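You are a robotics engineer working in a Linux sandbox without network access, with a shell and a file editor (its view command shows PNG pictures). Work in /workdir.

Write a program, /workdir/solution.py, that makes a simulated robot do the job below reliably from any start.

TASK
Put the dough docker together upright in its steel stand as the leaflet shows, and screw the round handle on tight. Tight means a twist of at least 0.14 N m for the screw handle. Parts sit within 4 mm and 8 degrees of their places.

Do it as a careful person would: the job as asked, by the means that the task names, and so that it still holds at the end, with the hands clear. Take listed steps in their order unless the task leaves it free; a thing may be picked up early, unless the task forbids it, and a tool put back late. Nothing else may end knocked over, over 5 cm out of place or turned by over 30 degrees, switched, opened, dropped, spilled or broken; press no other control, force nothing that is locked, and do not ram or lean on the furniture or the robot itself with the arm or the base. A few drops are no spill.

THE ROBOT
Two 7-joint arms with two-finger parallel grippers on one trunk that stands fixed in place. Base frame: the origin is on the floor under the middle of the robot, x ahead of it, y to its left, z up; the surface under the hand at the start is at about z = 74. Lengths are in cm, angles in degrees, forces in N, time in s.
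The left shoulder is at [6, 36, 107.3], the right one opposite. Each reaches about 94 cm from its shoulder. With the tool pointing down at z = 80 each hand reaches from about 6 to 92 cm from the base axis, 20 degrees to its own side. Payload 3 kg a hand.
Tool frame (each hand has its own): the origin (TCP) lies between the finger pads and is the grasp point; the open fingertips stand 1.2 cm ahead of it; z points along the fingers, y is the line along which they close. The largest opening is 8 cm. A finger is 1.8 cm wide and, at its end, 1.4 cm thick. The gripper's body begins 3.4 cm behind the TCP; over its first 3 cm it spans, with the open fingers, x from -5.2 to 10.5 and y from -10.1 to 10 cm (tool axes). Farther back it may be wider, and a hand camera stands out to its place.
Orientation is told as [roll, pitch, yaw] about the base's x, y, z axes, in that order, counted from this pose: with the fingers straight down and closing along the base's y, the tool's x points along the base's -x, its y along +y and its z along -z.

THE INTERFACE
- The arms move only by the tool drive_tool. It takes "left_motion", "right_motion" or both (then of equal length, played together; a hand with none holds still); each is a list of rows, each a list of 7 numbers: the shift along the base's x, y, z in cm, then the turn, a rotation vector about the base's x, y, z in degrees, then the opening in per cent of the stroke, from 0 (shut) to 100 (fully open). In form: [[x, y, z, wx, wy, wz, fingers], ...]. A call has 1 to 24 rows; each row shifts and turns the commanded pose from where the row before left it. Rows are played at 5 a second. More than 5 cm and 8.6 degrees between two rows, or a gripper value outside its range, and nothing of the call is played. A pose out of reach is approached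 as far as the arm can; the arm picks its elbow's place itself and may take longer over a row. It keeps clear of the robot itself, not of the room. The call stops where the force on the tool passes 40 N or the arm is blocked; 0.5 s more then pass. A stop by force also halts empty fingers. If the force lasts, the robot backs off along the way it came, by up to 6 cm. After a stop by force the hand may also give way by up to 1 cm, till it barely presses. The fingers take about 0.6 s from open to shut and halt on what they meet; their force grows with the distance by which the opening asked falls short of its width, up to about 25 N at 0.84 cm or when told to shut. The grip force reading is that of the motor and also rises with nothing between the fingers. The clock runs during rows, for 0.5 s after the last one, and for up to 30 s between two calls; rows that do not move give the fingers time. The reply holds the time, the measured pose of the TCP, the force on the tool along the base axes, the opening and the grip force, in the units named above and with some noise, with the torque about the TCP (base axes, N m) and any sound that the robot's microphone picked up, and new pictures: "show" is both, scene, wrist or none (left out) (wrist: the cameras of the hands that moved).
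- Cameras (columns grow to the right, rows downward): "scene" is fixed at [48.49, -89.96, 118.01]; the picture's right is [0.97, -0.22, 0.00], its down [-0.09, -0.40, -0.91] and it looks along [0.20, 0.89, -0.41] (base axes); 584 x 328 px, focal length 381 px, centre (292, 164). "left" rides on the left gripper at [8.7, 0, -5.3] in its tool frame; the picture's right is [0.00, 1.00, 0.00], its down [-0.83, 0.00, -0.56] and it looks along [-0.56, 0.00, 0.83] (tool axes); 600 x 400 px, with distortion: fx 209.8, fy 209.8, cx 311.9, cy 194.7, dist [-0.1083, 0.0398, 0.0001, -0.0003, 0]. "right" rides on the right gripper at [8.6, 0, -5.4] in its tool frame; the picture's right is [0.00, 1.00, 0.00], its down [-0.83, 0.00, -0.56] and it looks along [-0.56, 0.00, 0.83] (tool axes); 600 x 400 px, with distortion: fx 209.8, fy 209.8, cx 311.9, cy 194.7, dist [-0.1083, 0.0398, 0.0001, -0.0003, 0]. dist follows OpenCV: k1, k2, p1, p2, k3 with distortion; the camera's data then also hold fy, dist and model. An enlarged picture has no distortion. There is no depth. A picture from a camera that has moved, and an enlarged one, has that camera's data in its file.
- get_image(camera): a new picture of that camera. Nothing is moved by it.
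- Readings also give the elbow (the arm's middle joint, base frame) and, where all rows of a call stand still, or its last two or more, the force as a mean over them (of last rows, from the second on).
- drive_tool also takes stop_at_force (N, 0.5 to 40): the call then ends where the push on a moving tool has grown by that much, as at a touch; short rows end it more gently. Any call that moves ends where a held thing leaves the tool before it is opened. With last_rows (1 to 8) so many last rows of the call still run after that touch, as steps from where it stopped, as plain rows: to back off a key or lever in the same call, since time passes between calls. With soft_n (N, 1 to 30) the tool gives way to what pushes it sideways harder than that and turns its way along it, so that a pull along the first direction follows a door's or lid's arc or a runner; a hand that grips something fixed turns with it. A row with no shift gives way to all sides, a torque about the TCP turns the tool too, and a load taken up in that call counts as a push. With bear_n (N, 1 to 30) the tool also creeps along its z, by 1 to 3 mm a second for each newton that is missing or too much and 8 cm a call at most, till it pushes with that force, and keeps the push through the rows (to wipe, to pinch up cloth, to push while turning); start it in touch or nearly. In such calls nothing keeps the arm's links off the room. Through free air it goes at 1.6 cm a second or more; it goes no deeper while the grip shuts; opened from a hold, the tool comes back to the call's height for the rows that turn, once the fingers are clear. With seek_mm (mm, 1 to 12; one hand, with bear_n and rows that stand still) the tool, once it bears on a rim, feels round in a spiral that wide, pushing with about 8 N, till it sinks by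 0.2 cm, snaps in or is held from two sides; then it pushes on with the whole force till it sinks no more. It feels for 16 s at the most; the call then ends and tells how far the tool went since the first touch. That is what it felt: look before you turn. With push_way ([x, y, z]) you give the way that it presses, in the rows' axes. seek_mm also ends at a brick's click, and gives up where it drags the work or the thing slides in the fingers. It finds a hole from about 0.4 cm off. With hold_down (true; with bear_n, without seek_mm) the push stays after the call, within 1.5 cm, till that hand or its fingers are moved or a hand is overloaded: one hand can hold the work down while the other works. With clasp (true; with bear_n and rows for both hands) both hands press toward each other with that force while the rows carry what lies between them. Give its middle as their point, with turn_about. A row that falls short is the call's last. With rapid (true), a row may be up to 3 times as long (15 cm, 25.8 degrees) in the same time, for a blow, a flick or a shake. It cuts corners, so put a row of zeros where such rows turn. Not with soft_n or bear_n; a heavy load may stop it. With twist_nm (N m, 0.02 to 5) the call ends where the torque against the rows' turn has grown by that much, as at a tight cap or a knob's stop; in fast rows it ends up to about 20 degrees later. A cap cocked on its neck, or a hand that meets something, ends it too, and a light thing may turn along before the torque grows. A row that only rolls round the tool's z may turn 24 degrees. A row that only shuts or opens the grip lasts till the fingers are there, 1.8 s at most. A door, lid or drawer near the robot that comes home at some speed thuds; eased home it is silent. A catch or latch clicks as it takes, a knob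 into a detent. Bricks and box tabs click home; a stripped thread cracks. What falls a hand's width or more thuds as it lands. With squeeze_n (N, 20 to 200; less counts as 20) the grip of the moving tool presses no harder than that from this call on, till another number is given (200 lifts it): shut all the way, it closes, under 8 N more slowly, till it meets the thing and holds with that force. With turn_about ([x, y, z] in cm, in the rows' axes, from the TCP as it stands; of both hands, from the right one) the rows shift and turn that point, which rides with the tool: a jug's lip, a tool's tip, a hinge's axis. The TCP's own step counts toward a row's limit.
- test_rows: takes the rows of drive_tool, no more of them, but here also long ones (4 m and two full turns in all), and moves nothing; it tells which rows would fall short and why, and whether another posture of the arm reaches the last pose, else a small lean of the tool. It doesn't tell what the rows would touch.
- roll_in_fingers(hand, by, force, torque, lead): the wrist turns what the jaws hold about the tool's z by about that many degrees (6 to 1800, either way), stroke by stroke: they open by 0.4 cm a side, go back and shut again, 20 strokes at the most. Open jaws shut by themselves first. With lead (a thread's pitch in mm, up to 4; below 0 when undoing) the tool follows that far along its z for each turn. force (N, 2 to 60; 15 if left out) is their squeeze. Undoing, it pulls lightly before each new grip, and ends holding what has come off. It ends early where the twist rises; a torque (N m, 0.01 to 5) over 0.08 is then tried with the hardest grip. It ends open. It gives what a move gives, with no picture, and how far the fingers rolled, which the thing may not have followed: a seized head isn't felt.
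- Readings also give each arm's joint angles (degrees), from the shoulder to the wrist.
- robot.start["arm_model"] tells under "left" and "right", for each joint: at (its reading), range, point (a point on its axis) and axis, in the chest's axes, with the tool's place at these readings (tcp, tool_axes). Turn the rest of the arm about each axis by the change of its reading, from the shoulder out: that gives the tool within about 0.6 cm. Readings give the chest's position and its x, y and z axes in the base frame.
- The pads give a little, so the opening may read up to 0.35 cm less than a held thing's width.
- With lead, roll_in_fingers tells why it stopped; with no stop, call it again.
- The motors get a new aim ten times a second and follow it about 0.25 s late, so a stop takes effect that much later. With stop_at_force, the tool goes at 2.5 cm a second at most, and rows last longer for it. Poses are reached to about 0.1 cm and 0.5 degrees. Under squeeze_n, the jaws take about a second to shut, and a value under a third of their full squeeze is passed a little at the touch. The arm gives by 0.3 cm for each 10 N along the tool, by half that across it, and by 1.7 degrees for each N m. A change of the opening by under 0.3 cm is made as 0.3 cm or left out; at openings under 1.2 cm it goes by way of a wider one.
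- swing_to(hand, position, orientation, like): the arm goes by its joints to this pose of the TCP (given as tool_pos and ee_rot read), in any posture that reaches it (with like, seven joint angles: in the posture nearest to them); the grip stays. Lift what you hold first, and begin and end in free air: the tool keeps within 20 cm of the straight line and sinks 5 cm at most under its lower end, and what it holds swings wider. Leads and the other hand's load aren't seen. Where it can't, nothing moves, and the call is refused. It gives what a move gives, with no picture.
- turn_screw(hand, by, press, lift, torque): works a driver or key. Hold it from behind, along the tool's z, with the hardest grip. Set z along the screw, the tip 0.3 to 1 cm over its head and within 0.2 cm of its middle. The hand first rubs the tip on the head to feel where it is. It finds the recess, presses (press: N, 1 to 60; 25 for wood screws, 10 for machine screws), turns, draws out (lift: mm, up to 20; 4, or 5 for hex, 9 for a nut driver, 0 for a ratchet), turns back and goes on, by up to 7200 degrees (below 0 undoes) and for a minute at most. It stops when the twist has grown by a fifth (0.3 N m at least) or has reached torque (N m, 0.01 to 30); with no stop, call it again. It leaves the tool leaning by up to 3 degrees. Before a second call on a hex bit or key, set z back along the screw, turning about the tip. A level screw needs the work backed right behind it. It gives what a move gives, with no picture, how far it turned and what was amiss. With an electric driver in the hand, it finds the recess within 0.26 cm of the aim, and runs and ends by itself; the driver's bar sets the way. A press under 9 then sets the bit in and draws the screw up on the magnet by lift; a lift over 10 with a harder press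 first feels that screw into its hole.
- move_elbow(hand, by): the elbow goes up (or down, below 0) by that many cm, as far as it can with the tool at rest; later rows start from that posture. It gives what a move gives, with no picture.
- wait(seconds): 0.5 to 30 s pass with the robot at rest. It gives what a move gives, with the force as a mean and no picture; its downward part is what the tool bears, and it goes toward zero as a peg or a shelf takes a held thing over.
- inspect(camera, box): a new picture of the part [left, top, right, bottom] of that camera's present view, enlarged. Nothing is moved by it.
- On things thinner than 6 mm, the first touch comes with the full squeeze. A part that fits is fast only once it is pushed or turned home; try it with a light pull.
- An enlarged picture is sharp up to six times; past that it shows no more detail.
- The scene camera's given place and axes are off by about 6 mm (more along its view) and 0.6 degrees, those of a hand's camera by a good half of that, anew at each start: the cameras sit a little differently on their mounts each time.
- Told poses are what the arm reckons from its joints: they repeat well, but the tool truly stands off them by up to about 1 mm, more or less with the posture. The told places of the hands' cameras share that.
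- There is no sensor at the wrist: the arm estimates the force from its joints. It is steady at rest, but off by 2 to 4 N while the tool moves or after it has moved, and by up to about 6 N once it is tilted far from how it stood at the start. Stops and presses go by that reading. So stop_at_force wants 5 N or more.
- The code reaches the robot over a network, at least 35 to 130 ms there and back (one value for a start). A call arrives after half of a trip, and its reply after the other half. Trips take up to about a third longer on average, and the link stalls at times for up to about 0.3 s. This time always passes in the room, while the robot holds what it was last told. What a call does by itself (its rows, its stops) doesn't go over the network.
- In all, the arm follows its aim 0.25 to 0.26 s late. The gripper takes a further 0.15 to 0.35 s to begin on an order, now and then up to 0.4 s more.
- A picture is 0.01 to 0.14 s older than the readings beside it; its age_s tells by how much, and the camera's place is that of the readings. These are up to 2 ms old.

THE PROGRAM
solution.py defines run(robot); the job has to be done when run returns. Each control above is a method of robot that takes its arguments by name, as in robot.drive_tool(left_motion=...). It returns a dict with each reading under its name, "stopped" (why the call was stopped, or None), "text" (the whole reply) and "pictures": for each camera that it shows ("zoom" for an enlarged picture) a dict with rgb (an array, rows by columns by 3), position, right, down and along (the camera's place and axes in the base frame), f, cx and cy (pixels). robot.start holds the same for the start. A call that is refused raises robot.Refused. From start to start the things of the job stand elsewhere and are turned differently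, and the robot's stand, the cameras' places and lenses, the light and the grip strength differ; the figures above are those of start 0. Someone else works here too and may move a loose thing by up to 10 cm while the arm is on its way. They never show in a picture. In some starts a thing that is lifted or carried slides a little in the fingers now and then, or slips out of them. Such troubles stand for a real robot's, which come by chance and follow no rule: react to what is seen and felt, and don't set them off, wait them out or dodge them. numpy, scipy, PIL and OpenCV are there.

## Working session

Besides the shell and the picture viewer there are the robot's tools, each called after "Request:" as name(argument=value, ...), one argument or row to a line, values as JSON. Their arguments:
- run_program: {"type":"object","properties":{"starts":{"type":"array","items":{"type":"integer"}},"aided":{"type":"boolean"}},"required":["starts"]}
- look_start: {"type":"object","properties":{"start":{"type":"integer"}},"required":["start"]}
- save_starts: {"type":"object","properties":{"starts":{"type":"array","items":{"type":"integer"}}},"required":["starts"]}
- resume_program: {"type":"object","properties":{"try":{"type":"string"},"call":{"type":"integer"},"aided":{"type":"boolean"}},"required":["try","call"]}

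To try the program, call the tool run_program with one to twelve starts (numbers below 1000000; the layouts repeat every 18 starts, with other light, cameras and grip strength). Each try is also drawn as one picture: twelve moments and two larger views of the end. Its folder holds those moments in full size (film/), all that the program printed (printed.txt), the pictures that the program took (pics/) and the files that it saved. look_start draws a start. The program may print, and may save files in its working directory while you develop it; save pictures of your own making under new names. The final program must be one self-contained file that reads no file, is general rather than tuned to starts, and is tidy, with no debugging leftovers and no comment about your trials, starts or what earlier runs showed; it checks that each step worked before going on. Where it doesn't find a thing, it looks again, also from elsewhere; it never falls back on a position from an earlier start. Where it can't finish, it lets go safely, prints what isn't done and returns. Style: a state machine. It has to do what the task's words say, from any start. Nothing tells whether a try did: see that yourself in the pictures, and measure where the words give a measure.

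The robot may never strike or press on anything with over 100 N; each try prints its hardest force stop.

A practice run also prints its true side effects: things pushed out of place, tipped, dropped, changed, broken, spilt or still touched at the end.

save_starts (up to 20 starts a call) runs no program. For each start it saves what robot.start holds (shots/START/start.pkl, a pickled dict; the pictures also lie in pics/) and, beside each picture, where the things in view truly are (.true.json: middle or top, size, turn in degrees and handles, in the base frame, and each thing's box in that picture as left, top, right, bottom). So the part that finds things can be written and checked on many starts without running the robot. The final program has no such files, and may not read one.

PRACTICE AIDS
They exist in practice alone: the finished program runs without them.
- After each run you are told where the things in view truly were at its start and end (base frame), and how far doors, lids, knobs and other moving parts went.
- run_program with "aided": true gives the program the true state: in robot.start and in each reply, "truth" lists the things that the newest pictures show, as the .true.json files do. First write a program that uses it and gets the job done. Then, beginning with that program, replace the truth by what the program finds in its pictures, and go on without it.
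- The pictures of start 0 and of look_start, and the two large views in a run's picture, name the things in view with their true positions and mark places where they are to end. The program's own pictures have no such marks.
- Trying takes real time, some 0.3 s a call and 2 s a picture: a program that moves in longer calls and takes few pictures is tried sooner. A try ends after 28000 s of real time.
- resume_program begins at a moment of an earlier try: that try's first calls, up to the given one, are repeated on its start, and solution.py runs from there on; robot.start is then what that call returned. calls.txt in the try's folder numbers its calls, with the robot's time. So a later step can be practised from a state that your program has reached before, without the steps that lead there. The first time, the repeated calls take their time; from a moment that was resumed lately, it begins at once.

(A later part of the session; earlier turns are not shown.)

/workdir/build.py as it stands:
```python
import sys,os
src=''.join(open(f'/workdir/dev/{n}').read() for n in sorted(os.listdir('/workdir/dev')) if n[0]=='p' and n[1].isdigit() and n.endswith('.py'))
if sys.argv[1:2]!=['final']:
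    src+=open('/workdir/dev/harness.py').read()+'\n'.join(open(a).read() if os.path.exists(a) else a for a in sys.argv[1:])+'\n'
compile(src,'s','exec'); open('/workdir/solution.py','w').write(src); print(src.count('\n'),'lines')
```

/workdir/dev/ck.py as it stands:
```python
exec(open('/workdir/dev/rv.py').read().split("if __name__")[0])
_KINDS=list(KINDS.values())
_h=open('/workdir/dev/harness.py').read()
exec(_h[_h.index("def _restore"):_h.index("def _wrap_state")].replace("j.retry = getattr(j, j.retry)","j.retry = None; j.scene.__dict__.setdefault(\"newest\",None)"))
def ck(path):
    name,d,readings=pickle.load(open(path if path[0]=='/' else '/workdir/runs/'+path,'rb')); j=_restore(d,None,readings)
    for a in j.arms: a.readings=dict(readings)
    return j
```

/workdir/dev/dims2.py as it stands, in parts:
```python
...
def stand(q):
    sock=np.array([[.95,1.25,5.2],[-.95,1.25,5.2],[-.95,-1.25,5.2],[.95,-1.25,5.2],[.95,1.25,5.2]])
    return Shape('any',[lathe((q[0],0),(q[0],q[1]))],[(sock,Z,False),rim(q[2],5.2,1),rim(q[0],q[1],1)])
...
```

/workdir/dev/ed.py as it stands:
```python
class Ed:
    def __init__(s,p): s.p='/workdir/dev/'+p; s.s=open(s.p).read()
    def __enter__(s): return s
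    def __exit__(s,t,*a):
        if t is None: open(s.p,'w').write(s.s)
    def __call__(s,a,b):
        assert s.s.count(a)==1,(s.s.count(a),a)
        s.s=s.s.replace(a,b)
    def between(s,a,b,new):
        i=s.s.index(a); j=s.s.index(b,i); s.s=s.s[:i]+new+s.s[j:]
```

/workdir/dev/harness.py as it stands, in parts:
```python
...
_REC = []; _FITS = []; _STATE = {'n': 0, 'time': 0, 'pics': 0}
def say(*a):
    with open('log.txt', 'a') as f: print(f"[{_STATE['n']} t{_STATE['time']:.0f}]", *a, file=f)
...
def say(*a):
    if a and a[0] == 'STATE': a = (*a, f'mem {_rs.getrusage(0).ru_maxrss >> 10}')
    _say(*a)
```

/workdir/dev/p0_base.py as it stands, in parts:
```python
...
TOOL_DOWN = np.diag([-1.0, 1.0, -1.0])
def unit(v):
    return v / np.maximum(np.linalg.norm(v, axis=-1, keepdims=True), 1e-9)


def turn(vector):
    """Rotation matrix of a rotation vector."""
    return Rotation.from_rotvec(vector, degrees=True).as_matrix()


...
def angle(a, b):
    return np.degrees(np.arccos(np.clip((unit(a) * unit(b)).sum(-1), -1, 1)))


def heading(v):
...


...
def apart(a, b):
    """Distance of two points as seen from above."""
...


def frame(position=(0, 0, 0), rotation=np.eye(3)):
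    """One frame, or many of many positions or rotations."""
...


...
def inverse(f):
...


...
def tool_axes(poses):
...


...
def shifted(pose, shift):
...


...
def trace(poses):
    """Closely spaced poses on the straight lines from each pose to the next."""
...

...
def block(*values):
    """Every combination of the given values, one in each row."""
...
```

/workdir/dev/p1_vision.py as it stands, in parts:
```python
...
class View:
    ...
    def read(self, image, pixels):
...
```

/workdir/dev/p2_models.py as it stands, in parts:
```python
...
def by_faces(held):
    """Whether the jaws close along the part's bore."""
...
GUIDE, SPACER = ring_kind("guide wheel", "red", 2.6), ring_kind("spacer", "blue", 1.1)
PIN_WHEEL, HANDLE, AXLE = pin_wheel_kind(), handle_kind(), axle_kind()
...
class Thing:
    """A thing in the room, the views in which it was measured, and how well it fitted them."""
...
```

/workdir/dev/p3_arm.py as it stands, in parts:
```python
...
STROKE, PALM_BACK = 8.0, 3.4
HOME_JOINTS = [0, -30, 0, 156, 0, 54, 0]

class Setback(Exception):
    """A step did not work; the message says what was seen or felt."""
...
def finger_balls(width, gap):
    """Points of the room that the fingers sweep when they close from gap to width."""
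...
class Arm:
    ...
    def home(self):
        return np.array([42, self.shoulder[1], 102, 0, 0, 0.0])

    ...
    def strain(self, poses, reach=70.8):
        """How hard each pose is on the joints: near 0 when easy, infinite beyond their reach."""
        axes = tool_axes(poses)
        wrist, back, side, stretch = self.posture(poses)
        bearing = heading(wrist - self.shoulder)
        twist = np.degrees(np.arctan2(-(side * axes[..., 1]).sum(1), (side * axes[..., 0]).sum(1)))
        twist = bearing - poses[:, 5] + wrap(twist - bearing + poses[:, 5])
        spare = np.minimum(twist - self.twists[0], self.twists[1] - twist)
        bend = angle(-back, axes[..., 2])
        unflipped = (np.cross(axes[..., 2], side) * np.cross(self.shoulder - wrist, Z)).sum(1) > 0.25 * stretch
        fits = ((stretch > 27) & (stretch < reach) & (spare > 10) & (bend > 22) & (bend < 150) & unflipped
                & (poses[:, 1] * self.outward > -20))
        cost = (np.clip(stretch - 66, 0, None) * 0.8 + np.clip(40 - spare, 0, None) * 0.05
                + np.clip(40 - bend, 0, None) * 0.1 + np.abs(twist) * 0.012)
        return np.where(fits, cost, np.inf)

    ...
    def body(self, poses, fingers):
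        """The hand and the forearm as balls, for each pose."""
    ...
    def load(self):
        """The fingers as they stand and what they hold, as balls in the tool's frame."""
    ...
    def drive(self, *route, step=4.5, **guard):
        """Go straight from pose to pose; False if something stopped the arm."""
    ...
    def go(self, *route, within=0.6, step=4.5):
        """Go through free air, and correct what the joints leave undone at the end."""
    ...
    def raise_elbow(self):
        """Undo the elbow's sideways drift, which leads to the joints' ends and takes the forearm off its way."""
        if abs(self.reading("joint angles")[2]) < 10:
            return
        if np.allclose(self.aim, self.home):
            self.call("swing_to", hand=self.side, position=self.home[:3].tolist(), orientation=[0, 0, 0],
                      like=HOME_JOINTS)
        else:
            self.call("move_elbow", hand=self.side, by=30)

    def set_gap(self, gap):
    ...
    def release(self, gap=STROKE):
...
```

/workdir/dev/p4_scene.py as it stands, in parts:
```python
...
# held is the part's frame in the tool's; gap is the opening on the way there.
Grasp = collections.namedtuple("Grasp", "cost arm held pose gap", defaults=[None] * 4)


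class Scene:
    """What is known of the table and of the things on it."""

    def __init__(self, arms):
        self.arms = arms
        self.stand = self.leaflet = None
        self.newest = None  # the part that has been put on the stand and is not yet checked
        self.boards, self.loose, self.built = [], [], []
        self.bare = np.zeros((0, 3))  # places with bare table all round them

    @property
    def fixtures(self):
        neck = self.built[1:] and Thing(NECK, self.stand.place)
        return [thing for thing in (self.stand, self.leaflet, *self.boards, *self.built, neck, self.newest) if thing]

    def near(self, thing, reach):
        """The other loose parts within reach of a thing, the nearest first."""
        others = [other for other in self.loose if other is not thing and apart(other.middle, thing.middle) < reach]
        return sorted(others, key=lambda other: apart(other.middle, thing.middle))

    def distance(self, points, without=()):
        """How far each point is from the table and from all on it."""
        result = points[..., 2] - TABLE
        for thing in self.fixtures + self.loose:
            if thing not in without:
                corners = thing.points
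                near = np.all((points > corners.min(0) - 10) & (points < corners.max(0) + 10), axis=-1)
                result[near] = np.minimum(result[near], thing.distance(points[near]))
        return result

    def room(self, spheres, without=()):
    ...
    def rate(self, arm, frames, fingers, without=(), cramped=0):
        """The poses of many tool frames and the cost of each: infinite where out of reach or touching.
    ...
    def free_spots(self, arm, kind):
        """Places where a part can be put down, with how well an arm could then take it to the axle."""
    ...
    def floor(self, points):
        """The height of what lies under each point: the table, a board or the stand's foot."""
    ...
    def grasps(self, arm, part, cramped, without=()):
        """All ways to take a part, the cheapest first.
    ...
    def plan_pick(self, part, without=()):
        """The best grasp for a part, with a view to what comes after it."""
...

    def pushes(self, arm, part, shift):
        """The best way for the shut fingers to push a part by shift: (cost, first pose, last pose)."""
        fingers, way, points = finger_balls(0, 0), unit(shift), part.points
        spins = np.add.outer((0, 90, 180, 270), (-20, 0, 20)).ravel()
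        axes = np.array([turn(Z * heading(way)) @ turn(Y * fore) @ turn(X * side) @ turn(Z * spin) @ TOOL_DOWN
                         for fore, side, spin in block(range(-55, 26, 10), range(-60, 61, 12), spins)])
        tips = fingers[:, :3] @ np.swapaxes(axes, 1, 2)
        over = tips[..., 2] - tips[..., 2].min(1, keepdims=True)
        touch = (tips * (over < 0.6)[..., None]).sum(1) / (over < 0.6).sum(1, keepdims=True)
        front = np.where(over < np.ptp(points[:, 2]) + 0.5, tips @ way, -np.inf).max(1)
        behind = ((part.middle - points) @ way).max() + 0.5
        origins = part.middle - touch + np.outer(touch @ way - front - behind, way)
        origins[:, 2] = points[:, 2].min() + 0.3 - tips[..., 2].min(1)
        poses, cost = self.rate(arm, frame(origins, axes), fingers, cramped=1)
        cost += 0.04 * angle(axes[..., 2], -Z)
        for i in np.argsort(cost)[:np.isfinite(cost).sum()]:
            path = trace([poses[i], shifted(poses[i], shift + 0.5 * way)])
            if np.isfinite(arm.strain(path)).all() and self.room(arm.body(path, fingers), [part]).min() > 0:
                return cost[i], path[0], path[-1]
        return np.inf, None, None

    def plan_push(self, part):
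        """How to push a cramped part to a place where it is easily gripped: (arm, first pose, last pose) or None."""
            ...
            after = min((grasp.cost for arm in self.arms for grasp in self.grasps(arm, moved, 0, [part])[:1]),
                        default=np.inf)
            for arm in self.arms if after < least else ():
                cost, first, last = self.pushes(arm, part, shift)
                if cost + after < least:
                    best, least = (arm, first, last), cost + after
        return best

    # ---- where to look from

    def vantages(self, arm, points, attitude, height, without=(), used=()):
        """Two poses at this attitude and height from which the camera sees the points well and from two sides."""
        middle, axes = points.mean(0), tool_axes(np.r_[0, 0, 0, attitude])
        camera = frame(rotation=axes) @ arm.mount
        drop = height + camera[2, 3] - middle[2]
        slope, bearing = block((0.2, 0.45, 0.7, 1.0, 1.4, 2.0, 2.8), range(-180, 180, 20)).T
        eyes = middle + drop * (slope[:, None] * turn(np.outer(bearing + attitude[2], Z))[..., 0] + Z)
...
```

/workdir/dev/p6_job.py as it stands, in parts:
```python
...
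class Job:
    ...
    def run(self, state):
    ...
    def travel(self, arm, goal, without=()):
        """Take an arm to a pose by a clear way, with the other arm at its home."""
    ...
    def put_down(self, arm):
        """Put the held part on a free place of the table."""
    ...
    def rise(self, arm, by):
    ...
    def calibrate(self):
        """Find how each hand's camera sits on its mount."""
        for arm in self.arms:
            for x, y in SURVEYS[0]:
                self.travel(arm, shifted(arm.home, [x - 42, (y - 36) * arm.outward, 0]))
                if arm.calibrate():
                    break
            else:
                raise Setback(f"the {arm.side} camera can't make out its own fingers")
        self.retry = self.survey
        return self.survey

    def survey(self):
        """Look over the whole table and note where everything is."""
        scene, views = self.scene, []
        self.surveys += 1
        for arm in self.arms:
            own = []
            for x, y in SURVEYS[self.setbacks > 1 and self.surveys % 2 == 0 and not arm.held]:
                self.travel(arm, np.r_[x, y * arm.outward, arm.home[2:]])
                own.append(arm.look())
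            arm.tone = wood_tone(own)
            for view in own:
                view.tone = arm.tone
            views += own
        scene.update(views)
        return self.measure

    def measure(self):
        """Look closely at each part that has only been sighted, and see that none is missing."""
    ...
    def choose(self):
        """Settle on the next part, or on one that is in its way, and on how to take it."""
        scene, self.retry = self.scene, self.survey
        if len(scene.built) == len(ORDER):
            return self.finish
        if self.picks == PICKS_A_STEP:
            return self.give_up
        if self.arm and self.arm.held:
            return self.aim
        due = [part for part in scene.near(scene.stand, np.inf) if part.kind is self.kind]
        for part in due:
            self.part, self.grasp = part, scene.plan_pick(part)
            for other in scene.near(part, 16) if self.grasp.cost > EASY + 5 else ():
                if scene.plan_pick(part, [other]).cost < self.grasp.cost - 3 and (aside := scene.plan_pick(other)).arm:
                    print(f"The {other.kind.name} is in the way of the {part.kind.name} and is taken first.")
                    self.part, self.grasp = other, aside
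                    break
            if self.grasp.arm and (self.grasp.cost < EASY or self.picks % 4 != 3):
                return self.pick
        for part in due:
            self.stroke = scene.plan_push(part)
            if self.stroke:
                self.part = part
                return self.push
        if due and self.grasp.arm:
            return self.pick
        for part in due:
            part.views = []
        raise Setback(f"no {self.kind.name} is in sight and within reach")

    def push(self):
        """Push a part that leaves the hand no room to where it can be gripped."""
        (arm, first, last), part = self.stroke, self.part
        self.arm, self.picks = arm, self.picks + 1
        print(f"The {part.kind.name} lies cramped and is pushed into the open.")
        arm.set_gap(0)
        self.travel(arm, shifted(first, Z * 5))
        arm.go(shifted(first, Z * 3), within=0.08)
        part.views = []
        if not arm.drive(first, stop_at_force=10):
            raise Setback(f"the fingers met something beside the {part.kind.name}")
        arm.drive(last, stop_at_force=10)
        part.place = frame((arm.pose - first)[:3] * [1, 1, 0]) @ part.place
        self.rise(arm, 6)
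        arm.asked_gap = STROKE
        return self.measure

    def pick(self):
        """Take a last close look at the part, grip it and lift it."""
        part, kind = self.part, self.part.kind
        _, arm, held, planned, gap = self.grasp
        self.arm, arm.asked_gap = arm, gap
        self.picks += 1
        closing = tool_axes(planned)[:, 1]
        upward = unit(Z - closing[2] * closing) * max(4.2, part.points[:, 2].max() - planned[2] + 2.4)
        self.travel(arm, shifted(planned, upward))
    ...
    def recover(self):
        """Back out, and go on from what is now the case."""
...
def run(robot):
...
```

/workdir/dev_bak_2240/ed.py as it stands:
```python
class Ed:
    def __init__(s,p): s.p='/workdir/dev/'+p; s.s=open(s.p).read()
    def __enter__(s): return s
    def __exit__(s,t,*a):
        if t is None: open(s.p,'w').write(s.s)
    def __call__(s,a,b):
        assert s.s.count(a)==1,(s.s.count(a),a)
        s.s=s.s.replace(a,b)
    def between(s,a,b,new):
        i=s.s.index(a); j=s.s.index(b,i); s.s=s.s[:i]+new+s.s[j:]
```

```bash
cd /workdir; cat dev/p0_base.py | sed -n 1,129p; cat dev/s_drop.py; grep -n "push\|stroke\|DROP\|SCRIPT" dev/harness.py; grep -n "def fit_resting" -A32 dev/p5_find.py
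```

```text
"""Put the dough docker together in its stand and screw the handle on.

Lengths are in cm and angles in degrees. A "frame" is a 4x4 matrix; a "pose" is
[x, y, z, roll, pitch, yaw] of a tool, with the yaw counted on past a half turn.
"""
import collections
import contextlib
import functools
import itertools

import cv2
import numpy as np
from scipy import ndimage
from scipy.spatial.transform import Rotation

# ---------------------------------------------------------------- geometry

X, Y, Z = np.eye(3)
TOOL_DOWN = np.diag([-1.0, 1.0, -1.0])


def unit(v):
    return v / np.maximum(np.linalg.norm(v, axis=-1, keepdims=True), 1e-9)


def turn(vector):
    """Rotation matrix of a rotation vector."""
    return Rotation.from_rotvec(vector, degrees=True).as_matrix()


def turn_vector(matrix):
    return Rotation.from_matrix(matrix).as_rotvec(degrees=True)


def turn_onto(a, b):
    """The least rotation that takes direction a to direction b."""
    axis = np.cross(a, b)
    return turn(unit(axis if np.linalg.norm(axis) > 1e-9 else X) * angle(a, b))


def angle(a, b):
    return np.degrees(np.arccos(np.clip((unit(a) * unit(b)).sum(-1), -1, 1)))


def heading(v):
    return np.degrees(np.arctan2(v[..., 1], v[..., 0]))


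def wrap(a, period=360):
    return (a + period / 2) % period - period / 2


def apart(a, b):
    """Distance of two points as seen from above."""
    return np.linalg.norm(np.asarray(a)[..., :2] - np.asarray(b)[..., :2], axis=-1)


def frame(position=(0, 0, 0), rotation=np.eye(3)):
    """One frame, or many of many positions or rotations."""
    result = np.zeros(np.broadcast_shapes(np.shape(position)[:-1], np.shape(rotation)[:-2]) + (4, 4))
    result[..., :3, :3], result[..., :3, 3], result[..., 3, 3] = rotation, position, 1
    return result


def level(position, yaw=0.0):
    return frame(position, turn(np.multiply.outer(yaw, Z)))


def inverse(f):
    return frame(-f[:3, :3].T @ f[:3, 3], f[:3, :3].T)


def carry(f, points):
    """Points of frame f, told in the frame that f is told in."""
    return np.asarray(points) @ f[:3, :3].T + f[:3, 3]


def tool_axes(poses):
    return Rotation.from_euler("xyz", np.asarray(poses)[..., 3:], degrees=True).as_matrix() @ TOOL_DOWN


def frame_of(pose):
    return frame(pose[:3], tool_axes(pose))


def pose_of(f):
    turns = Rotation.from_matrix(f[..., :3, :3] @ TOOL_DOWN).as_euler("xyz", degrees=True)
    return np.concatenate([f[..., :3, 3], turns], axis=-1)


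def pose_near(f, other):
    """The pose of a frame, with the yaw that is nearest to another pose's."""
    pose = pose_of(f)
    pose[5] = other[5] + wrap(pose[5] - other[5])
    return pose


def shifted(pose, shift):
    return np.asarray(pose) + np.r_[shift, 0, 0, 0]


def leaning_less(pose, most):
    """The pose, turned toward the upright until the fingers lean by no more than most."""
    axes = tool_axes(pose)
    righting = unit(np.cross(axes[:, 2], -Z)) * max(angle(axes[:, 2], -Z) - most, 0)
    return pose_near(frame(pose[:3], turn(righting) @ axes), pose)


def trace(poses):
    """Closely spaced poses on the straight lines from each pose to the next."""
    return np.vstack([np.linspace(a, b, int(max(np.linalg.norm((b - a)[:3]) / 1.5, np.abs(b - a)[3:].max() / 6)) + 2)
                      for a, b in zip(poses, poses[1:])])


def circle(radius, z, count=48):
    a = np.arange(count) * 2 * np.pi / count
    return np.c_[radius * np.cos(a), radius * np.sin(a), np.full(count, z)]


def lathe(*profile, count=48):
    """Points on a round convex body with the given (radius, z) profile."""
    return np.vstack([circle(r, z, count) for r, z in profile])


def block(*values):
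    """Every combination of the given values, one in each row."""
    return np.array(list(itertools.product(*values)), float)


def DROP(job, kind, rng):
    if job.picks > 1 or job.setbacks: return None
    u = rng.random()
    if kind is AXLE: return ('rows', rng.integers(12, 30)) if u < .7 else None
    return ('disc', rng.uniform(4, 6)) if u < .25 else ('rows', rng.integers(6, 36)) if u < .4 else None
89:    job = _cp.copy(job); job.grasp = job.stroke = job.troubles = None; job.retry = job.retry.__func__
128:for _n in 'calibrate survey measure choose push pick aim lower verify set_down screw tighten inspect recover give_up finish'.split():
130:DROP = None  # function(job, kind, rng) -> None | ('rows', n) | ('disc', r)
135:    if DROP and job and control == 'drive_tool' and s.held is not None and 'bear_n' not in kw:
136:        if _D['held'] is not s.held: _D.update(held=s.held, plan=DROP(job, s.held.kind, _D['rng']), rows=0)
153:                say('DROPPED', s.held.kind.name, plan, s.pose); _D['plan'] = None
158:SAVE = True; STOP_AT = None; RESUME = None; SCRIPT = None
164:            (SCRIPT or (lambda j: j.run(getattr(j, name))))(job)
166:            job = Job(proxy); _D.update(job=job, rng=np.random.default_rng(int(abs(robot.start['left_tool_pos'][0] * 1e3 + robot.start['right_tool_pos'][1] * 1e5)))); (SCRIPT or (lambda j: j.run(j.calibrate)))(job)
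149:def fit_resting(kind, views, ground):
150-    """Fit a part that lies anyhow near a point of the ground: (frame, score)."""
151-    spread = (1, 1, 1, 4, 4, 8) if kind in (HANDLE, AXLE) else (1, 1, 1, 15, 15, 15)
152-    turns = np.array(resting_turns(kind))
153-    heights = 0.2 - (turns[:, 2] @ (kind.points - kind.mark).T).min(1)
154-    guesses, place, score = frame(ground + np.outer(heights, Z), turns) @ frame(-kind.mark), None, -1
155-    for _ in range(4):
156-        found = fit_part(DISTANT_AXLE if kind is AXLE else kind.shape, views, guesses, spread, search=1.3)
157-        if kind is HANDLE:
158-            found = fit_part(kind.shape, views, either_way(found[0]), spread)
159-        if found[1] < score + 0.01:
160-            break
161-        place, score = found
162-        guesses = frame(block((-0.8, 0, 0.8), (-0.8, 0, 0.8), (0,))) @ place
163-        if score < 0.7:
164-            guesses = [*guesses, *frame(carry(place, kind.mark), turns) @ frame(-kind.mark)]
165-    upside_down = kind not in (HANDLE, AXLE) and place[2, 2] < 0
166-    return place @ frame(rotation=turn(X * 180 * upside_down)), score
167-
168-
169-def fit_turned_axle(axle, views):
170-    """Fit the axle however its flat grip is turned; lying, it rests on one of the grip's sides: (frame, score)."""
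171-    if axle.upright:
172-        guesses = axle.place @ level((0, 0, 0), np.arange(0, 180, 15))
173-        return fit_part(FLAT_GRIP, views, guesses, (0.1, 0.1, 0.1, 0.3, 0.3, 3), search=0.3)
174-    along = axle.place[:3, 2]
175-    square = frame(axle.place[:3, 3], turn(Z * heading(along)) @ turn(Y * angle(along, Z)))
176-    guesses = [frame(Z * up) @ square @ level(Z * slide, a)
177-               for a, slide, up in block((0, 90), (0, -0.6, 0.6), (0, 0.5))]
178-    return fit_part(AXLE.shape, views, guesses, (0.3, 0.3, 0.3, 1, 1, 3), search=0.3)
179-
180-
181-def fit_held(part, view):
```

```bash
cd /workdir; export OMP_NUM_THREADS=1 OPENBLAS_NUM_THREADS=1; cat > /tmp/e.py <<'E'
exec(open('/workdir/dev/ed.py').read())
with Ed('p3_arm.py') as e:
    e("HOME_JOINTS = [0, -30, 0, 156, 0, 54, 0]", "HOME_JOINTS = [20, -30, 0, 156, 0, 54, 20]  # of the left arm; the right one's are their mirror image")
    e("        return np.array([42, self.shoulder[1], 102, 0, 0, 0.0])",
      "        \"\"\"Where the hand waits, out of the other arm's way.\"\"\"\n        return np.array([40, 48 * self.outward, 102, 0, 0, 0.0])")
    e("like=HOME_JOINTS)", "like=(HOME_JOINTS * self.outward ** np.arange(1, 8)).tolist())")
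    e("& (poses[:, 1] * self.outward > -20))", "& (poses[:, 1] * self.outward > -20) & (wrist[:, 1] * self.outward > -24))")
with Ed('p6_job.py') as e:
    e("self.travel(arm, shifted(arm.home, [x - 42, (y - 36) * arm.outward, 0]))", "self.travel(arm, np.r_[x, y * arm.outward, arm.home[2:]])")
    e.between("    def push(self):", "    def pick(self):", '''    def push(self):
        """Push or drag a part that leaves the hand no room to where it can be gripped."""
        (_, arm, first, last, by_top), part = self.stroke, self.part
        self.arm, self.picks = arm, self.picks + 1
        print(f"The {part.kind.name} lies cramped and is {'dragged' if by_top else 'pushed'} into the open.")
        arm.set_gap(0)
        self.travel(arm, shifted(first, Z * 5))
        arm.go(shifted(first, Z * (1 if by_top else 3)), within=0.08)
        part.views = []
        if by_top:
            if arm.drive(shifted(first, -Z * 0.7), stop_at_force=7):
                raise Setback(f"the fingers did not meet the {part.kind.name}")
            arm.drive(shifted(arm.aim, -Z * 0.2))
        elif not arm.drive(first, stop_at_force=10):
            raise Setback(f"the fingers met something beside the {part.kind.name}")
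        arm.drive(shifted(arm.aim, (last - first)[:3]), stop_at_force=14)
        part.place = frame((arm.pose - first)[:3] * [1, 1, 0]) @ part.place
        self.rise(arm, 6)
        arm.asked_gap = STROKE
        return self.measure

''')
    e("""            self.stroke = scene.plan_push(part)
            if self.stroke:""", """            self.stroke = scene.plan_stroke(part)
            if self.stroke.arm:""")
with Ed('p4_scene.py') as e:
    e('''Grasp = collections.namedtuple("Grasp", "cost arm held pose gap", defaults=[None] * 4)
''', '''Grasp = collections.namedtuple("Grasp", "cost arm held pose gap", defaults=[None] * 4)
# The shut fingers go from the first pose to the last, and move a part by its top or from behind.
Stroke = collections.namedtuple("Stroke", "cost arm first last by_top", defaults=[None] * 4)


def fingertips(axes, within):
    """The shut fingers at many attitudes: their points, how far over the lowest each is, and the low ones' middle."""
    tips = finger_balls(0, 0)[:, :3] @ np.swapaxes(axes, 1, 2)
    over = tips[..., 2:] - tips[..., 2:].min(1, keepdims=True)
    middle = (tips * (over < within)).sum(1) / (over < within).sum(1)
    middle[:, 2] = tips[..., 2].min(1)
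    return tips, over[..., 0], middle


def tools_behind(part, way):
    """Tool frames in which the shut fingers stand behind a part that is to be pushed along a way."""
    spins, points = np.add.outer((0, 90, 180, 270), (-20, 0, 20)).ravel(), part.points
    fore, side, spin = block(range(-55, 26, 10), range(-60, 61, 12), spins).T
    axes = turn(Z * heading(way)) @ turn(np.outer(fore, Y)) @ turn(np.outer(side, X)) @ turn(np.outer(spin, Z))
    tips, over, touch = fingertips(axes @ TOOL_DOWN, 0.6)
    front = np.where(over < np.ptp(points[:, 2]) + 0.5, tips @ way, -np.inf).max(1)
    behind = ((part.middle - points) @ way).max() + 0.5
    foot = np.r_[part.middle[:2], points[:, 2].min() + 0.3]
    return frame(foot - touch + np.outer(touch @ way - front - behind, way), axes @ TOOL_DOWN)


def tools_on_top(part):
    """Tool frames in which the shut fingers bear on a part's top."""
    bearing, lean, spin = block(range(-120, 121, 15), range(0, 76, 8), range(0, 360, 30)).T
    axes = turn(np.outer(bearing, Z)) @ turn(np.outer(lean, -Y)) @ turn(np.outer(spin, Z)) @ TOOL_DOWN
    return frame(np.r_[part.middle[:2], part.points[:, 2].max() - 0.1] - fingertips(axes, 0.1)[2], axes)
''')
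    e.between("    def pushes(self, arm, part, shift):", "    # ---- where to look from", '''    def stroke(self, arm, part, shift, by_top):
        """The best way for an arm to move a part by shift."""
        fingers, tools = finger_balls(0, 0), tools_on_top(part) if by_top else tools_behind(part, unit(shift))
        poses, cost = self.rate(arm, tools, fingers, [part] * by_top, cramped=1)
        cost += 0.04 * angle(tools[:, :3, 2], -Z)
        for i in np.argsort(cost)[:np.isfinite(cost).sum()]:
            path = trace([poses[i], shifted(poses[i], shift + 0.5 * unit(shift))])
            if np.isfinite(arm.strain(path)).all() and self.room(arm.body(path, fingers), [part]).min() > 0:
                return Stroke(cost[i] + 3 * by_top, arm, path[0], path[-1], by_top)
        return Stroke(np.inf)

    def plan_stroke(self, part):
        """How to move a cramped part to where it is easily gripped, or at least farther from the stand."""
        best, least = Stroke(np.inf), np.inf
        for length, bearing in block((9, 4.5, 2.5), range(0, 360, 20)):
            shift = length * turn(Z * bearing)[:, 0]
            if self.distance(part.points + 0.2 * Z + np.linspace(0.1, 1, 12)[:, None, None] * shift, [part]).min() < 0:
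                continue
            moved = Thing(part.kind, frame(shift) @ part.place)
            moved.place[2, 3] += (self.floor(moved.points) - moved.points[:, 2]).max()
            after = min([grasp.cost for arm in self.arms for grasp in self.grasps(arm, moved, 0, [part])[:1]],
                        default=60 - apart(moved.middle, self.stand.middle))
            ways = [False]
            if abs(part.place[2, 2]) > 0.9 or abs(part.place[:3, 2] @ unit(shift)) > 0.92:
                ways.append(True)  # it does not roll that way
            for arm, by_top in itertools.product(self.arms, ways) if after < least else ():
                stroke = self.stroke(arm, part, shift, by_top)
                if stroke.cost + after < least:
                    best, least = stroke, stroke.cost + after
        return best

''')
E
python3 /tmp/e.py; python3 build.py; cat dev/tl.py | head -12; cat > dev/t37.py <<'E'
exec(open('/workdir/dev/ck.py').read())
import time
for f in sys.argv[1:]:
    path,out=pickle.load(open(f,'rb')); j=ck(path); s=j.scene
    for a in j.arms: a.held=None
    keep=[t for t in s.loose if t.kind is HANDLE]
    for name,place,res in out:
        if res>0: continue
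        kind={'spacer flat':SPACER,'spacer rim':SPACER,'guide':GUIDE,'pin':PIN_WHEEL,'handle':HANDLE}[name]
        p=Thing(kind,place); s.loose=[t for t in keep if t.kind is not kind]+[p]; t0=time.time(); seq=[]
        for k in range(3):
            st=s.plan_stroke(p)
            if not st.arm: seq.append('none'); break
            sh=(st.last-st.first)[:3]; seq.append((st.arm.side[0],'top' if st.by_top else 'push',sh[:2].round(1).tolist(),round(float(angle(tool_axes(st.first)[:,2],-Z))),round(float(st.cost),1)))
            if name=='spacer rim' and st.by_top: p.place=frame(p.middle+1.6*unit(sh))
            else: p.place=frame(sh-.5*unit(sh))@p.place
            p.place[2,3]+=(s.floor(p.points)-p.points[:,2]).max()
            g=s.plan_pick(p)
            if g.arm: seq.append(f'GRASP {g.cost:.0f}'); break
        print(name,Thing(kind,place).middle.round(1),res,seq,f'{time.time()-t0:.0f}s',flush=True)
E
(timeout 560 python3 dev/t37.py /tmp/t34_93.pkl > /tmp/a.log 2>&1 &  timeout 560 python3 dev/t37.py /tmp/t34_91.pkl > /tmp/b.log 2>&1; wait); cat /tmp/a.log /tmp/b.log
```

```text
2039 lines
import pickle,sys,os,json,time
from PIL import Image
_src=''.join(open(f'/workdir/dev/{n}').read() for n in sorted(os.listdir('/workdir/dev')) if n[0]=='p' and n[1].isdigit() and n.endswith('.py'))
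exec(compile(_src,'sol','exec'),globals())
np.set_printoptions(precision=3,suppress=True,linewidth=170)
def load(run): return pickle.load(open(f'/workdir/runs/{run}/log.pkl','rb'))
def draw(view,items,gamma=0.8):
    im=np.clip((np.exp(view.logs())-6)/255,0,1)**gamma*255; im=np.ascontiguousarray(im.astype(np.uint8))
    for shape,place in items:
        p,n,c=shape.edges(place,view,300)
        for u,cc in zip(view.project(carry(place,p)),c): cv2.circle(im,tuple(np.round(u*8).astype(int)),7,(255,255,0) if cc else (0,255,255),-1,cv2.LINE_AA,3)
    return im
spacer flat [74.2 -8.  76.5] -2 ['none'] 99s
spacer flat [66.  -7.8 76.5] -2 [('r', 'push', [-0.5, -3.0], 42, 3.0), 'GRASP 30'] 121s
spacer flat [ 67.9 -12.2  76.5] -2 [('r', 'top', [-8.9, -3.2], 64, 10.0), 'GRASP 5'] 54s
spacer flat [65.8 -7.7 76.5] -2 [('l', 'push', [0.5, 3.0], 48, 2.8), ('r', 'push', [-7.3, -6.1], 60, 2.8), 'GRASP 4'] 146s
spacer rim [61.9 -6.5 75.1] -1 [('l', 'push', [-1.6, -9.4], 19, 1.7), 'GRASP 3'] 21s
spacer rim [ 75.  -14.7  75.1] -2 [('r', 'top', [2.8, -1.0], 24, 4.1), 'GRASP 10'] 12s
spacer rim [ 69.7 -12.3  77.1] -2 [('r', 'top', [-1.5, -2.6], 72, 10.6), 'GRASP 30'] 19s
spacer rim [78.1 -8.7 75.1] -2 [('r', 'top', [1.6, -9.4], 24, 8.0), ('r', 'top', [1.5, -2.6], 32, 11.2), ('r', 'top', [-2.5, -4.3], 48, 7.3), 'GRASP 18'] 62s
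spacer rim [75.1 -9.2 77.1] -2 [('r', 'top', [-0.9, -4.9], 56, 5.9), 'GRASP 25'] 14s
spacer flat [69.2 -2.9 76.5] -2 [('l', 'top', [0.9, 4.9], 64, 13.0), 'GRASP 7'] 101s
spacer flat [61.  -2.7 76.5] -2 [('r', 'top', [-9.5, 0.0], 64, 12.0), 'GRASP 4'] 90s
spacer flat [62.9 -7.1 76.5] -1 [('l', 'top', [-7.3, -6.1], 64, 8.9), 'GRASP 3'] 67s
spacer flat [60.8 -2.7 76.5] -2 [('r', 'top', [-9.5, 0.0], 64, 9.0), 'GRASP 4'] 65s
spacer rim [56.9 -1.4 75.1] -1 [('l', 'push', [-1.6, -9.4], 28, 1.8), 'GRASP 3'] 24s
spacer rim [70.  -9.6 75.1] -2 [('r', 'top', [2.8, -1.0], 16, 4.7), 'GRASP 7'] 13s
spacer rim [80.8  2.1 75.1] -2 [('l', 'top', [-2.3, 1.9], 32, 7.3), 'GRASP 29'] 8s
spacer rim [73.1 -3.6 75.1] -2 [('r', 'top', [1.6, -9.4], 24, 5.5), ('r', 'top', [-0.9, -4.9], 40, 12.4), 'GRASP 24'] 62s
spacer rim [58.9 -9.2 75.1] -1 [('l', 'top', [-0.5, -3.0], 32, 4.3), 'GRASP 4'] 18s
spacer rim [ 80.5 -14.9  75.1] -2 [('r', 'top', [-4.7, -1.7], 16, 5.1), 'GRASP 8'] 5s
spacer rim [ 60.9 -10.5  75.1] -1 [('l', 'top', [-8.9, -3.2], 24, 4.1), 'GRASP 4'] 20s
guide [77.2  0.1 74.5] -2 [('l', 'top', [-1.6, 9.4], 32, 6.7), 'GRASP 4'] 15s
guide [74.5 -1.6 74.5] -2 [('l', 'top', [1.6, 9.4], 32, 7.0), 'GRASP 5'] 13s
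```

```bash
cd /workdir; export OMP_NUM_THREADS=1 OPENBLAS_NUM_THREADS=1; cat > /tmp/e.py <<'E'
exec(open('/workdir/dev/ed.py').read())
with Ed('p4_scene.py') as e:
    e("for i in np.argsort(cost)[:np.isfinite(cost).sum()]:\n            path = trace([poses[i], shifted(poses[i], shift + 0.5", "for i in np.argsort(cost)[:min(np.isfinite(cost).sum(), 60)]:\n            path = trace([poses[i], shifted(poses[i], shift + 0.5")
    e.between("    def plan_stroke(self, part):", "    # ---- where to look from", '''    def cost_after(self, part, shift):
        """What it would cost to grip a part after a shift; where that can't be done, farther from the stand is better."""
        if self.distance(part.points + 0.2 * Z + np.linspace(0.1, 1, 12)[:, None, None] * shift, [part]).min() < 0:
            return np.inf
        moved = Thing(part.kind, frame(shift) @ part.place)
        moved.place[2, 3] += (self.floor(moved.points) - moved.points[:, 2]).max()
        return min([grasp.cost for arm in self.arms for grasp in self.grasps(arm, moved, 0, [part])[:1]],
                   default=60 - apart(moved.middle, self.stand.middle))

    def plan_stroke(self, part):
        """How to move a cramped part into the open."""
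        shifts = [length * turn(Z * bearing)[:, 0] for length, bearing in block((2.5, 4.5, 9), range(0, 360, 20))]
        after = np.array([self.cost_after(part, shift) for shift in shifts])
        best, least = Stroke(np.inf), np.inf
        for i in np.argsort(after):
            rolls = abs(part.place[2, 2]) < 0.9 and abs(part.place[:3, 2] @ unit(shifts[i])) < 0.92
            for arm, by_top in itertools.product(self.arms, (False,) if rolls else (False, True)):
                if after[i] + 2 + 3 * by_top < least:
                    stroke = self.stroke(arm, part, shifts[i], by_top)
                    if stroke.cost + after[i] < least:
                        best, least = stroke, stroke.cost + after[i]
        return best

''')
E
python3 /tmp/e.py; cat dev/harness.py | sed -n 1,175p | cut -c1-260; grep -n "STATE choose" runs/033_start103/log.txt; ls runs/033_start103 | head -30
```

```text
# ================= development harness (never in the final file) =================
import pickle as _pk, time as _tm, os as _os, copy as _cp, traceback as _tb
np.set_printoptions(precision=2, suppress=True, linewidth=200)
_REC = []; _FITS = []; _STATE = {'n': 0, 'time': 0, 'pics': 0}
def say(*a):
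    with open('log.txt', 'a') as f: print(f"[{_STATE['n']} t{_STATE['time']:.0f}]", *a, file=f)
class _Proxy:
    def __init__(s, r): s._r = r; s.start = r.start; s.Refused = r.Refused
    def __getattr__(s, name):
        def call(**kw):
            try: r = getattr(s._r, name)(**kw)
            except s._r.Refused as e:
                say('   REFUSED', name, e); _REC.append((name, kw, e)); _STATE['n'] += 1; raise
            _STATE['n'] += 1; _STATE['time'] = r.get('time', _STATE['time']); _REC.append((name, kw, r))
            if r.get('pictures'): _STATE['pics'] += 1
            if r.get('pictures'):
                pics = {}
                for k, p in r['pictures'].items():
                    with open('raw.bin', 'ab') as f: at = f.tell(); f.write(np.ascontiguousarray(p['rgb']).tobytes())
                    pics[k] = dict(p, rgb=(at, p['rgb'].shape))
                _REC[-1] = (name, kw, dict(r, pictures=pics))
            ex = [l for l in r['text'].split('\n') if l and not l.startswith(('left_', 'right_', 'chest', 'time')) and 'joints allow' not in l and 'stops so far' not in l]
            if name not in ('inspect', 'get_image'):
                h = kw.get('hand') or ('left' if 'left_motion' in kw else 'right')
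                opt = {k: v for k, v in kw.items() if not k.endswith('motion')}
                if ex or r['stopped'] or set(opt) - {'stop_at_force'}:
                    say('   ', name, h, opt, 'pos', r.get(h + '_tool_pos'), r.get(h + '_ee_rot'), 'F', r.get(h + '_force'), 'T', r.get(h + '_ft_torque'), 'gap', r.get(h + '_finger_gap'), '|', r['stopped'], ex)
            return r
        return call
def _desc(f): return f"{f[:3,3]} axis {f[:3,2]} tilt {angle(f[:3,2],Z):.1f} yaw {heading(f[:,0]):.1f}"
_fp = fit_part
def fit_part(shape, views, guesses, *a, **k):
    t = _tm.time(); r = _fp(shape, views, guesses, *a, **k); kind = next((q for q in _KINDS if q.shape is shape), AXLE)
    if _FITS and _FITS[-1][1] == [v.idx for v in views] and abs(_FITS[-1][3] - r[1]) < .015: return r
    _FITS.append((kind.name, [v.idx for v in views], r[0], r[1]))
    say(f'  fit#{len(_FITS)-1}', kind.name, [v.idx for v in views], _desc(r[0]), f'score {r[1]:.2f} ({_tm.time()-t:.1f}s)'); return r
_look = Arm.look
_VIEWS = {}
def _look2(s, *a, **k):
    v = _look(s, *a, **k); v.idx = len(_REC) - 1; _VIEWS[v.idx] = dict(camera=v.camera, tool=v.tool, tone=v.tone, hidden=np.packbits(v.hidden), side=s.side, gap=s.gap); return v
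Arm.look = _look2
_cal = Arm.calibrate
def _cal2(s):
    r = _cal(s); say('  calib', s.side, s.correction[:3, 3], turn_vector(s.correction[:3, :3]), f'score {r:.2f}'); return r
Arm.calibrate = _cal2
_fit = fit; _LAST = []
def fit(sights, *a, **k):
    r = _fit(sights, *a, **k); _LAST.append((sights, r)); del _LAST[:-24]; return r
_mih = Job.measure_in_hand
def _mih2(s, arm):
    b = arm.held.place; del _LAST[:]
    try: return _mih(s, arm)
    finally:
        sc = [r[1] for _, r in _LAST]; v = _LAST[-1][0][0][0]; p = arm.held.place
        _FITS.append((arm.held.kind.name, [v.idx], v.tool @ p, max(sc), v.tool @ b))
        say(f'  inhand#{len(_FITS)-1}', arm.held.kind.name, [v.idx], p[:3, 3], 'moved', p[:3, 3] - b[:3, 3], turn_vector(p[:3, :3] @ b[:3, :3].T), 'scores', np.array(sc)[1::2], 'gap', arm.gap)
Job.measure_in_hand = _mih2
_pr = Job.probe
def _pr2(s, arm, start, offset, depth):
    r = _pr(s, arm, start, offset, depth); say('  probe', arm.held.kind.name, offset, f'sunk {r:.2f} of {depth:.2f}'); return r
Job.probe = _pr2
_fm = Scene.find_mouth
def _fm2(s, views):
    del _LAST[:]
    try: return _fm(s, views)
    finally:
        if _LAST:
            p, sc = max((r for _, r in _LAST), key=lambda r: r[1]); _FITS.append(('tip' if s.built else 'socket', [v.idx for v in views], p, sc))
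            say(f'  mouth#{len(_FITS)-1}', [v.idx for v in views], _desc(p), f'score {sc:.2f}')
Scene.find_mouth = _fm2
_up = Scene.update
def _up2(s, views):
    try: _up(s, views)
    finally:
        say('  views', [v.idx for v in views], 'tones', np.array([a.tone for a in s.arms]).ravel())
        say('  fixtures', '; '.join(f"{t.kind.name} {t.place[:2,3]} {heading(t.place[:,1])-90:.1f} {getattr(t,'score',0):.2f}" for t in s.fixtures))
        say('  loose', '; '.join(f"{t.kind.name} {t.middle[:2]}" for t in s.loose))
Scene.update = _up2
_pp = Scene.plan_pick
def _pp2(s, part, *a):
    t = _tm.time(); r = _pp(s, part, *a)
    say('  plan', part.kind.name, r.arm and f'{r.arm.side} {r.pose} held {r.held[:3, 3]} tau {angle(-Z, r.held[:3, 2]):.0f} gap {r.gap:.1f} cost {r.cost:.1f}', f'without {[o.kind.name for w in a for o in w]} ({_tm.time()-t:.1f}s)'); return r
Scene.plan_pick = _pp2
def _snapshot(job):
    memo = {id(job.arms[0].robot): None}
    for a in job.arms: memo[id(a.readings)] = None; memo[id(a.lens)] = {k: (v if k != 'rgb' else np.zeros((400, 600, 0))) for k, v in a.lens.items()}
    job = _cp.copy(job); job.grasp = job.stroke = job.troubles = None; job.retry = job.retry.__func__
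    for k in _KINDS: memo[id(k)] = k.name
    j = _cp.deepcopy(job, memo)
    def plain(o):
        if isinstance(o, (Job, Arm, Scene, Thing, View)):
            if id(o) not in seen:
                seen[id(o)] = d = {'__c': type(o).__name__}; d.update({k: plain(v) for k, v in o.__dict__.items()})
            return seen[id(o)]
        if isinstance(o, Grasp): return None
        if isinstance(o, (list, tuple)): return type(o)(plain(v) for v in o)
        if callable(o): return o.__name__
        return o
    seen = {}
    return plain(j)
_KINDS = [GUIDE, SPACER, PIN_WHEEL, HANDLE, AXLE, STAND, LEAFLET, AXLE_BOARD, PIN_BOARD]
def _restore(d, robot, readings):
    seen = {}
    def make(o):
        if isinstance(o, dict) and '__c' in o:
            if id(o) not in seen:
                seen[id(o)] = x = object.__new__(globals()[o['__c']]); x.__dict__.update({k: make(v) for k, v in o.items() if k != '__c'})
                if isinstance(x, Thing): x.kind = next(k for k in _KINDS if k.name == x.kind)
                if isinstance(x, View) and 'logs' in x.__dict__: x.rgb = np.uint8(np.clip(np.exp(np.float32(x.__dict__.pop('logs'))) - 5.5, 0, 255))
                if isinstance(x, (Arm, Job)): x.robot = robot
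                if isinstance(x, Arm): x.readings = dict(readings)
            return seen[id(o)]
        if isinstance(o, (list, tuple)): return type(o)(make(v) for v in o)
        return o
    j = make(d); j.troubles = (Setback, getattr(robot, 'Refused', Setback)); j.retry = getattr(j, j.retry); return j
def _wrap_state(name):
    f = getattr(Job, name)
    def g(s):
        say('STATE', name, len(s.scene.built))
        if name in ('choose', 'aim', 'screw', 'recover', 'set_down') and SAVE:
            _pk.dump((name, _snapshot(s), {k: v for k, v in s.arms[0].readings.items() if k != 'pictures'}), open(f"ck_{_STATE['n']:04d}.pkl", 'wb'))
        if STOP_AT and STOP_AT(s, name): return None
        try: return f(s)
        except Setback as e: say('SETBACK', e); raise
    g.__name__ = name; setattr(Job, name, g)
for _n in 'calibrate survey measure choose push pick aim lower verify set_down screw tighten inspect recover give_up finish'.split():
    if hasattr(Job, _n): _wrap_state(_n)
DROP = None  # function(job, kind, rng) -> None | ('rows', n) | ('disc', r)
_D = {'held': None, 'plan': None, 'job': None, 'rng': None}
_call = Arm.call
def _call2(s, control, **kw):
    job = _D['job']
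    if DROP and job and control == 'drive_tool' and s.held is not None and 'bear_n' not in kw:
        if _D['held'] is not s.held: _D.update(held=s.held, plan=DROP(job, s.held.kind, _D['rng']), rows=0)
        key = f'{s.side}_motion'; rows = kw[key]; plan = _D['plan']
        if plan:
            at = carry(s.tool, s.held.place[:3, 3]) + np.cumsum(np.array(rows)[:, :3], 0)
            r = apart(at, job.scene.stand.middle)
            hit = np.flatnonzero(_D['rows'] + np.arange(len(rows)) >= plan[1]) if plan[0] == 'rows' else np.flatnonzero((r < 9) & (at[:, 2] > 94))
            _D['rows'] += len(rows)
            if len(hit):
                k = hit[0]; wide = min(100, (s.held.kind.width + 0.8) * 12.5)
                if plan[0] == 'rows':
                    _call(s, control, **{key: (rows[:k] + [row[:6] + [wide] for row in (rows[k:] + [[0] * 7] * 3)[:3]])[:24]})
                else:
                    _call(s, control, **{key: rows[:k + 1]})
                    here = carry(s.tool, s.held.place[:3, 3]); mid = job.scene.stand.middle
                    to = mid + unit((here - mid) * [1, 1, 0]) * plan[1] - here
                    _call(s, control, **{key: [[to[0] / 3, to[1] / 3, 0, 0, 0, 0, 0]] * 3})
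                    _call(s, control, **{key: [[0] * 6 + [wide]] * 3})
                say('DROPPED', s.held.kind.name, plan, s.pose); _D['plan'] = None
                reply = _call(s, control, **{key: [[0] * 7]}); reply['stopped'] = s.readings['stopped'] = 'dropped'
                return reply
    return _call(s, control, **kw)
Arm.call = _call2
SAVE = True; STOP_AT = None; RESUME = None; SCRIPT = None
def run(robot):
    proxy = _Proxy(robot)
    try:
        if RESUME:
            name, d, _ = _pk.load(open(RESUME, 'rb')); _STATE['n'] = int(RESUME[-8:-4]); job = _restore(d, proxy, robot.start)
            (SCRIPT or (lambda j: j.run(getattr(j, name))))(job)
        else:
            job = Job(proxy); _D.update(job=job, rng=np.random.default_rng(int(abs(robot.start['left_tool_pos'][0] * 1e3 + robot.start['right_tool_pos'][1] * 1e5)))); (SCRIPT or (lambda j: j.run(j.calibrate)))(job)
    except Exception:
        say(_tb.format_exc()); print(_tb.format_exc()[-700:])
    finally:
        raw = np.asarray(np.memmap('raw.bin', np.uint8, 'r'))
        for _, _, r in _REC:
            for p in (r.get('pictures') or {}).values() if isinstance(r, dict) else ():
                at, shape = p['rgb']; p['rgb'] = raw[at:at + np.prod(shape)].reshape(shape)
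        _os.remove('raw.bin')
        _pk.dump(dict(start=robot.start, rec=[(n, k, r if isinstance(r, dict) else str(r)) for n, k, r in _REC], fits=_FITS, views=_VIEWS), open('rec.pkl', 'wb'), protocol=5)
31:[83 t96] STATE choose 0 mem 190
42:[109 t128] STATE choose 1 mem 203
55:[135 t160] STATE choose 2 mem 220
67:[160 t190] STATE choose 3 mem 235
78:[181 t217] STATE choose 4 mem 235
90:[202 t244] STATE choose 5 mem 235
104:[225 t271] STATE choose 6 mem 235
118:[248 t300] STATE choose 7 mem 235
132:[271 t336] STATE choose 7 mem 235
147:[297 t366] STATE choose 8 mem 235
158:[318 t392] STATE choose 9 mem 235
173:[342 t423] STATE choose 10 mem 235
191:[370 t460] STATE choose 10 mem 235
222:[436 t702] STATE choose 11 mem 235
calls.txt
ck_0083.pkl
ck_0092.pkl
ck_0109.pkl
ck_0121.pkl
ck_0135.pkl
ck_0146.pkl
ck_0160.pkl
ck_0167.pkl
ck_0181.pkl
ck_0189.pkl
ck_0202.pkl
ck_0209.pkl
ck_0225.pkl
ck_0233.pkl
ck_0245.pkl
ck_0248.pkl
ck_0256.pkl
ck_0271.pkl
ck_0280.pkl
ck_0297.pkl
ck_0304.pkl
ck_0318.pkl
ck_0326.pkl
ck_0342.pkl
ck_0349.pkl
ck_0356.pkl
ck_0370.pkl
ck_0378.pkl
ck_0407.pkl
```

```bash
cd /workdir; export OMP_NUM_THREADS=1 OPENBLAS_NUM_THREADS=1; cat > dev/s_drag.py <<'E'
_tot = tools_on_top
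def _drag(job, part, shift, lean=None):
    global tools_on_top
    def some(p):
        t = _tot(p); return t[np.abs(angle(t[:, :3, 2], -Z) - lean) < 3]
    tools_on_top = _tot if lean is None else some
    st = min((job.scene.stroke(a, part, np.array(shift, float), True) for a in job.arms), key=lambda s: s.cost); tools_on_top = _tot
    if not st.arm: say('no stroke', shift, lean); return
    before = part.middle; job.stroke, job.part = st, part
    say('DRAG', part.kind.name, before, shift, 'lean', lean, st.arm.side, st.first)
    n0 = len(_REC)
    try: job.push()
    except Setback as e: job.recover()
    for nm, kw, r in _REC[n0:][-6:]:
        h = st.arm.side; say('      ', nm, r[h + '_tool_pos'], r[h + '_force'], (r['stopped'] or '')[:40])
    try: job.measure()
    except Setback: job.survey(); job.measure()
    p = min((t for t in job.scene.loose if t.kind is part.kind), key=lambda t: apart(t.middle, before))
    say('MOVED', p.middle - before, 'axis', p.place[:3, 2]); return p
def _take(job, part):
    job.part, job.grasp = part, job.scene.plan_pick(part); job.pick()
def _on_rim(job, part):
    s = job.scene; best = None
    for a in job.arms:
        for g in s.grasps(a, part, 0):
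            if 38 < angle(-Z, g.held[:3, 2]) < 52 and (best is None or g.cost < best.cost): best = g
    job.part, job.grasp = part, best; job.pick(); arm = job.arm
    held = arm.held.place; spots, _ = s.free_spots(arm, part.kind)
    sq = turn(Z * (90 - heading(held[1, :3])))
    k, yaw, sl = block(range(len(spots)), range(0, 360, 15), (-90, 90)).T
    places = frame(spots[k.astype(int)] + Z * part.kind.radius, turn(np.outer(yaw, Z)) @ turn(np.outer(sl, Y)) @ sq)
    tools = frame(Z * .25) @ places @ inverse(held); ok = angle(tools[:, :3, 2], -Z) < 60
    poses, cost = s.rate(arm, tools[ok], finger_balls(2.2, 4)); i = (cost + .3 * k[ok]).argmin(); say('rim cost', cost[i])
    pose, place = shifted(poses[i], -.25 * Z), places[ok][i]
    job.travel(arm, shifted(pose, 2.5 * Z)); arm.drive(shifted(pose, -Z * .1), stop_at_force=6); arm.release(4.2)
    s.loose.insert(0, Thing(part.kind, place)); job.rise(arm, 6); job.measure()
    p = min((t for t in s.loose if t.kind is part.kind), key=lambda t: apart(t.middle, place[:3, 3])); say('ON RIM', p.middle, p.place[:3, 2]); return p
def _s1(job):
    s = job.scene; job.choose(); job.pick(); job.put_down(job.arm); spot = s.loose[0].middle; job.measure()
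    p = min((t for t in s.loose if t.kind is job.kind), key=lambda t: apart(t.middle, spot))
    for shift, lean in (((-4, 0, 0), 0), ((0, 4, 0), 32), ((4, 0, 0), 64), ((0, -4, 0), 56)):
        p = _drag(job, p, shift, lean) or p
    p = _on_rim(job, p)
    p = _drag(job, p, 4.5 * unit(p.place[:3, 2] * [1, 1, 0]), 32) or p
    if abs(p.place[2, 2]) > .9: p = _on_rim(job, p)
    g0 = Scene.grasps
    Scene.grasps = lambda *a, **k: [g for g in g0(*a, **k) if by_faces(g.held)]
    job.part, job.grasp = p, s.plan_pick(p); Scene.grasps = g0
    global STOP_AT
    n = len(s.built); STOP_AT = lambda j, name: len(j.scene.built) > n
    s.loose = [t for t in s.loose]
    job.picks = 0; job.run(job.pick)
E
python3 build.py dev/s_drag.py "SCRIPT=_s1; RESUME='/workdir/runs/033_start103/ck_0160.pkl'"
```

```text
2095 lines
```

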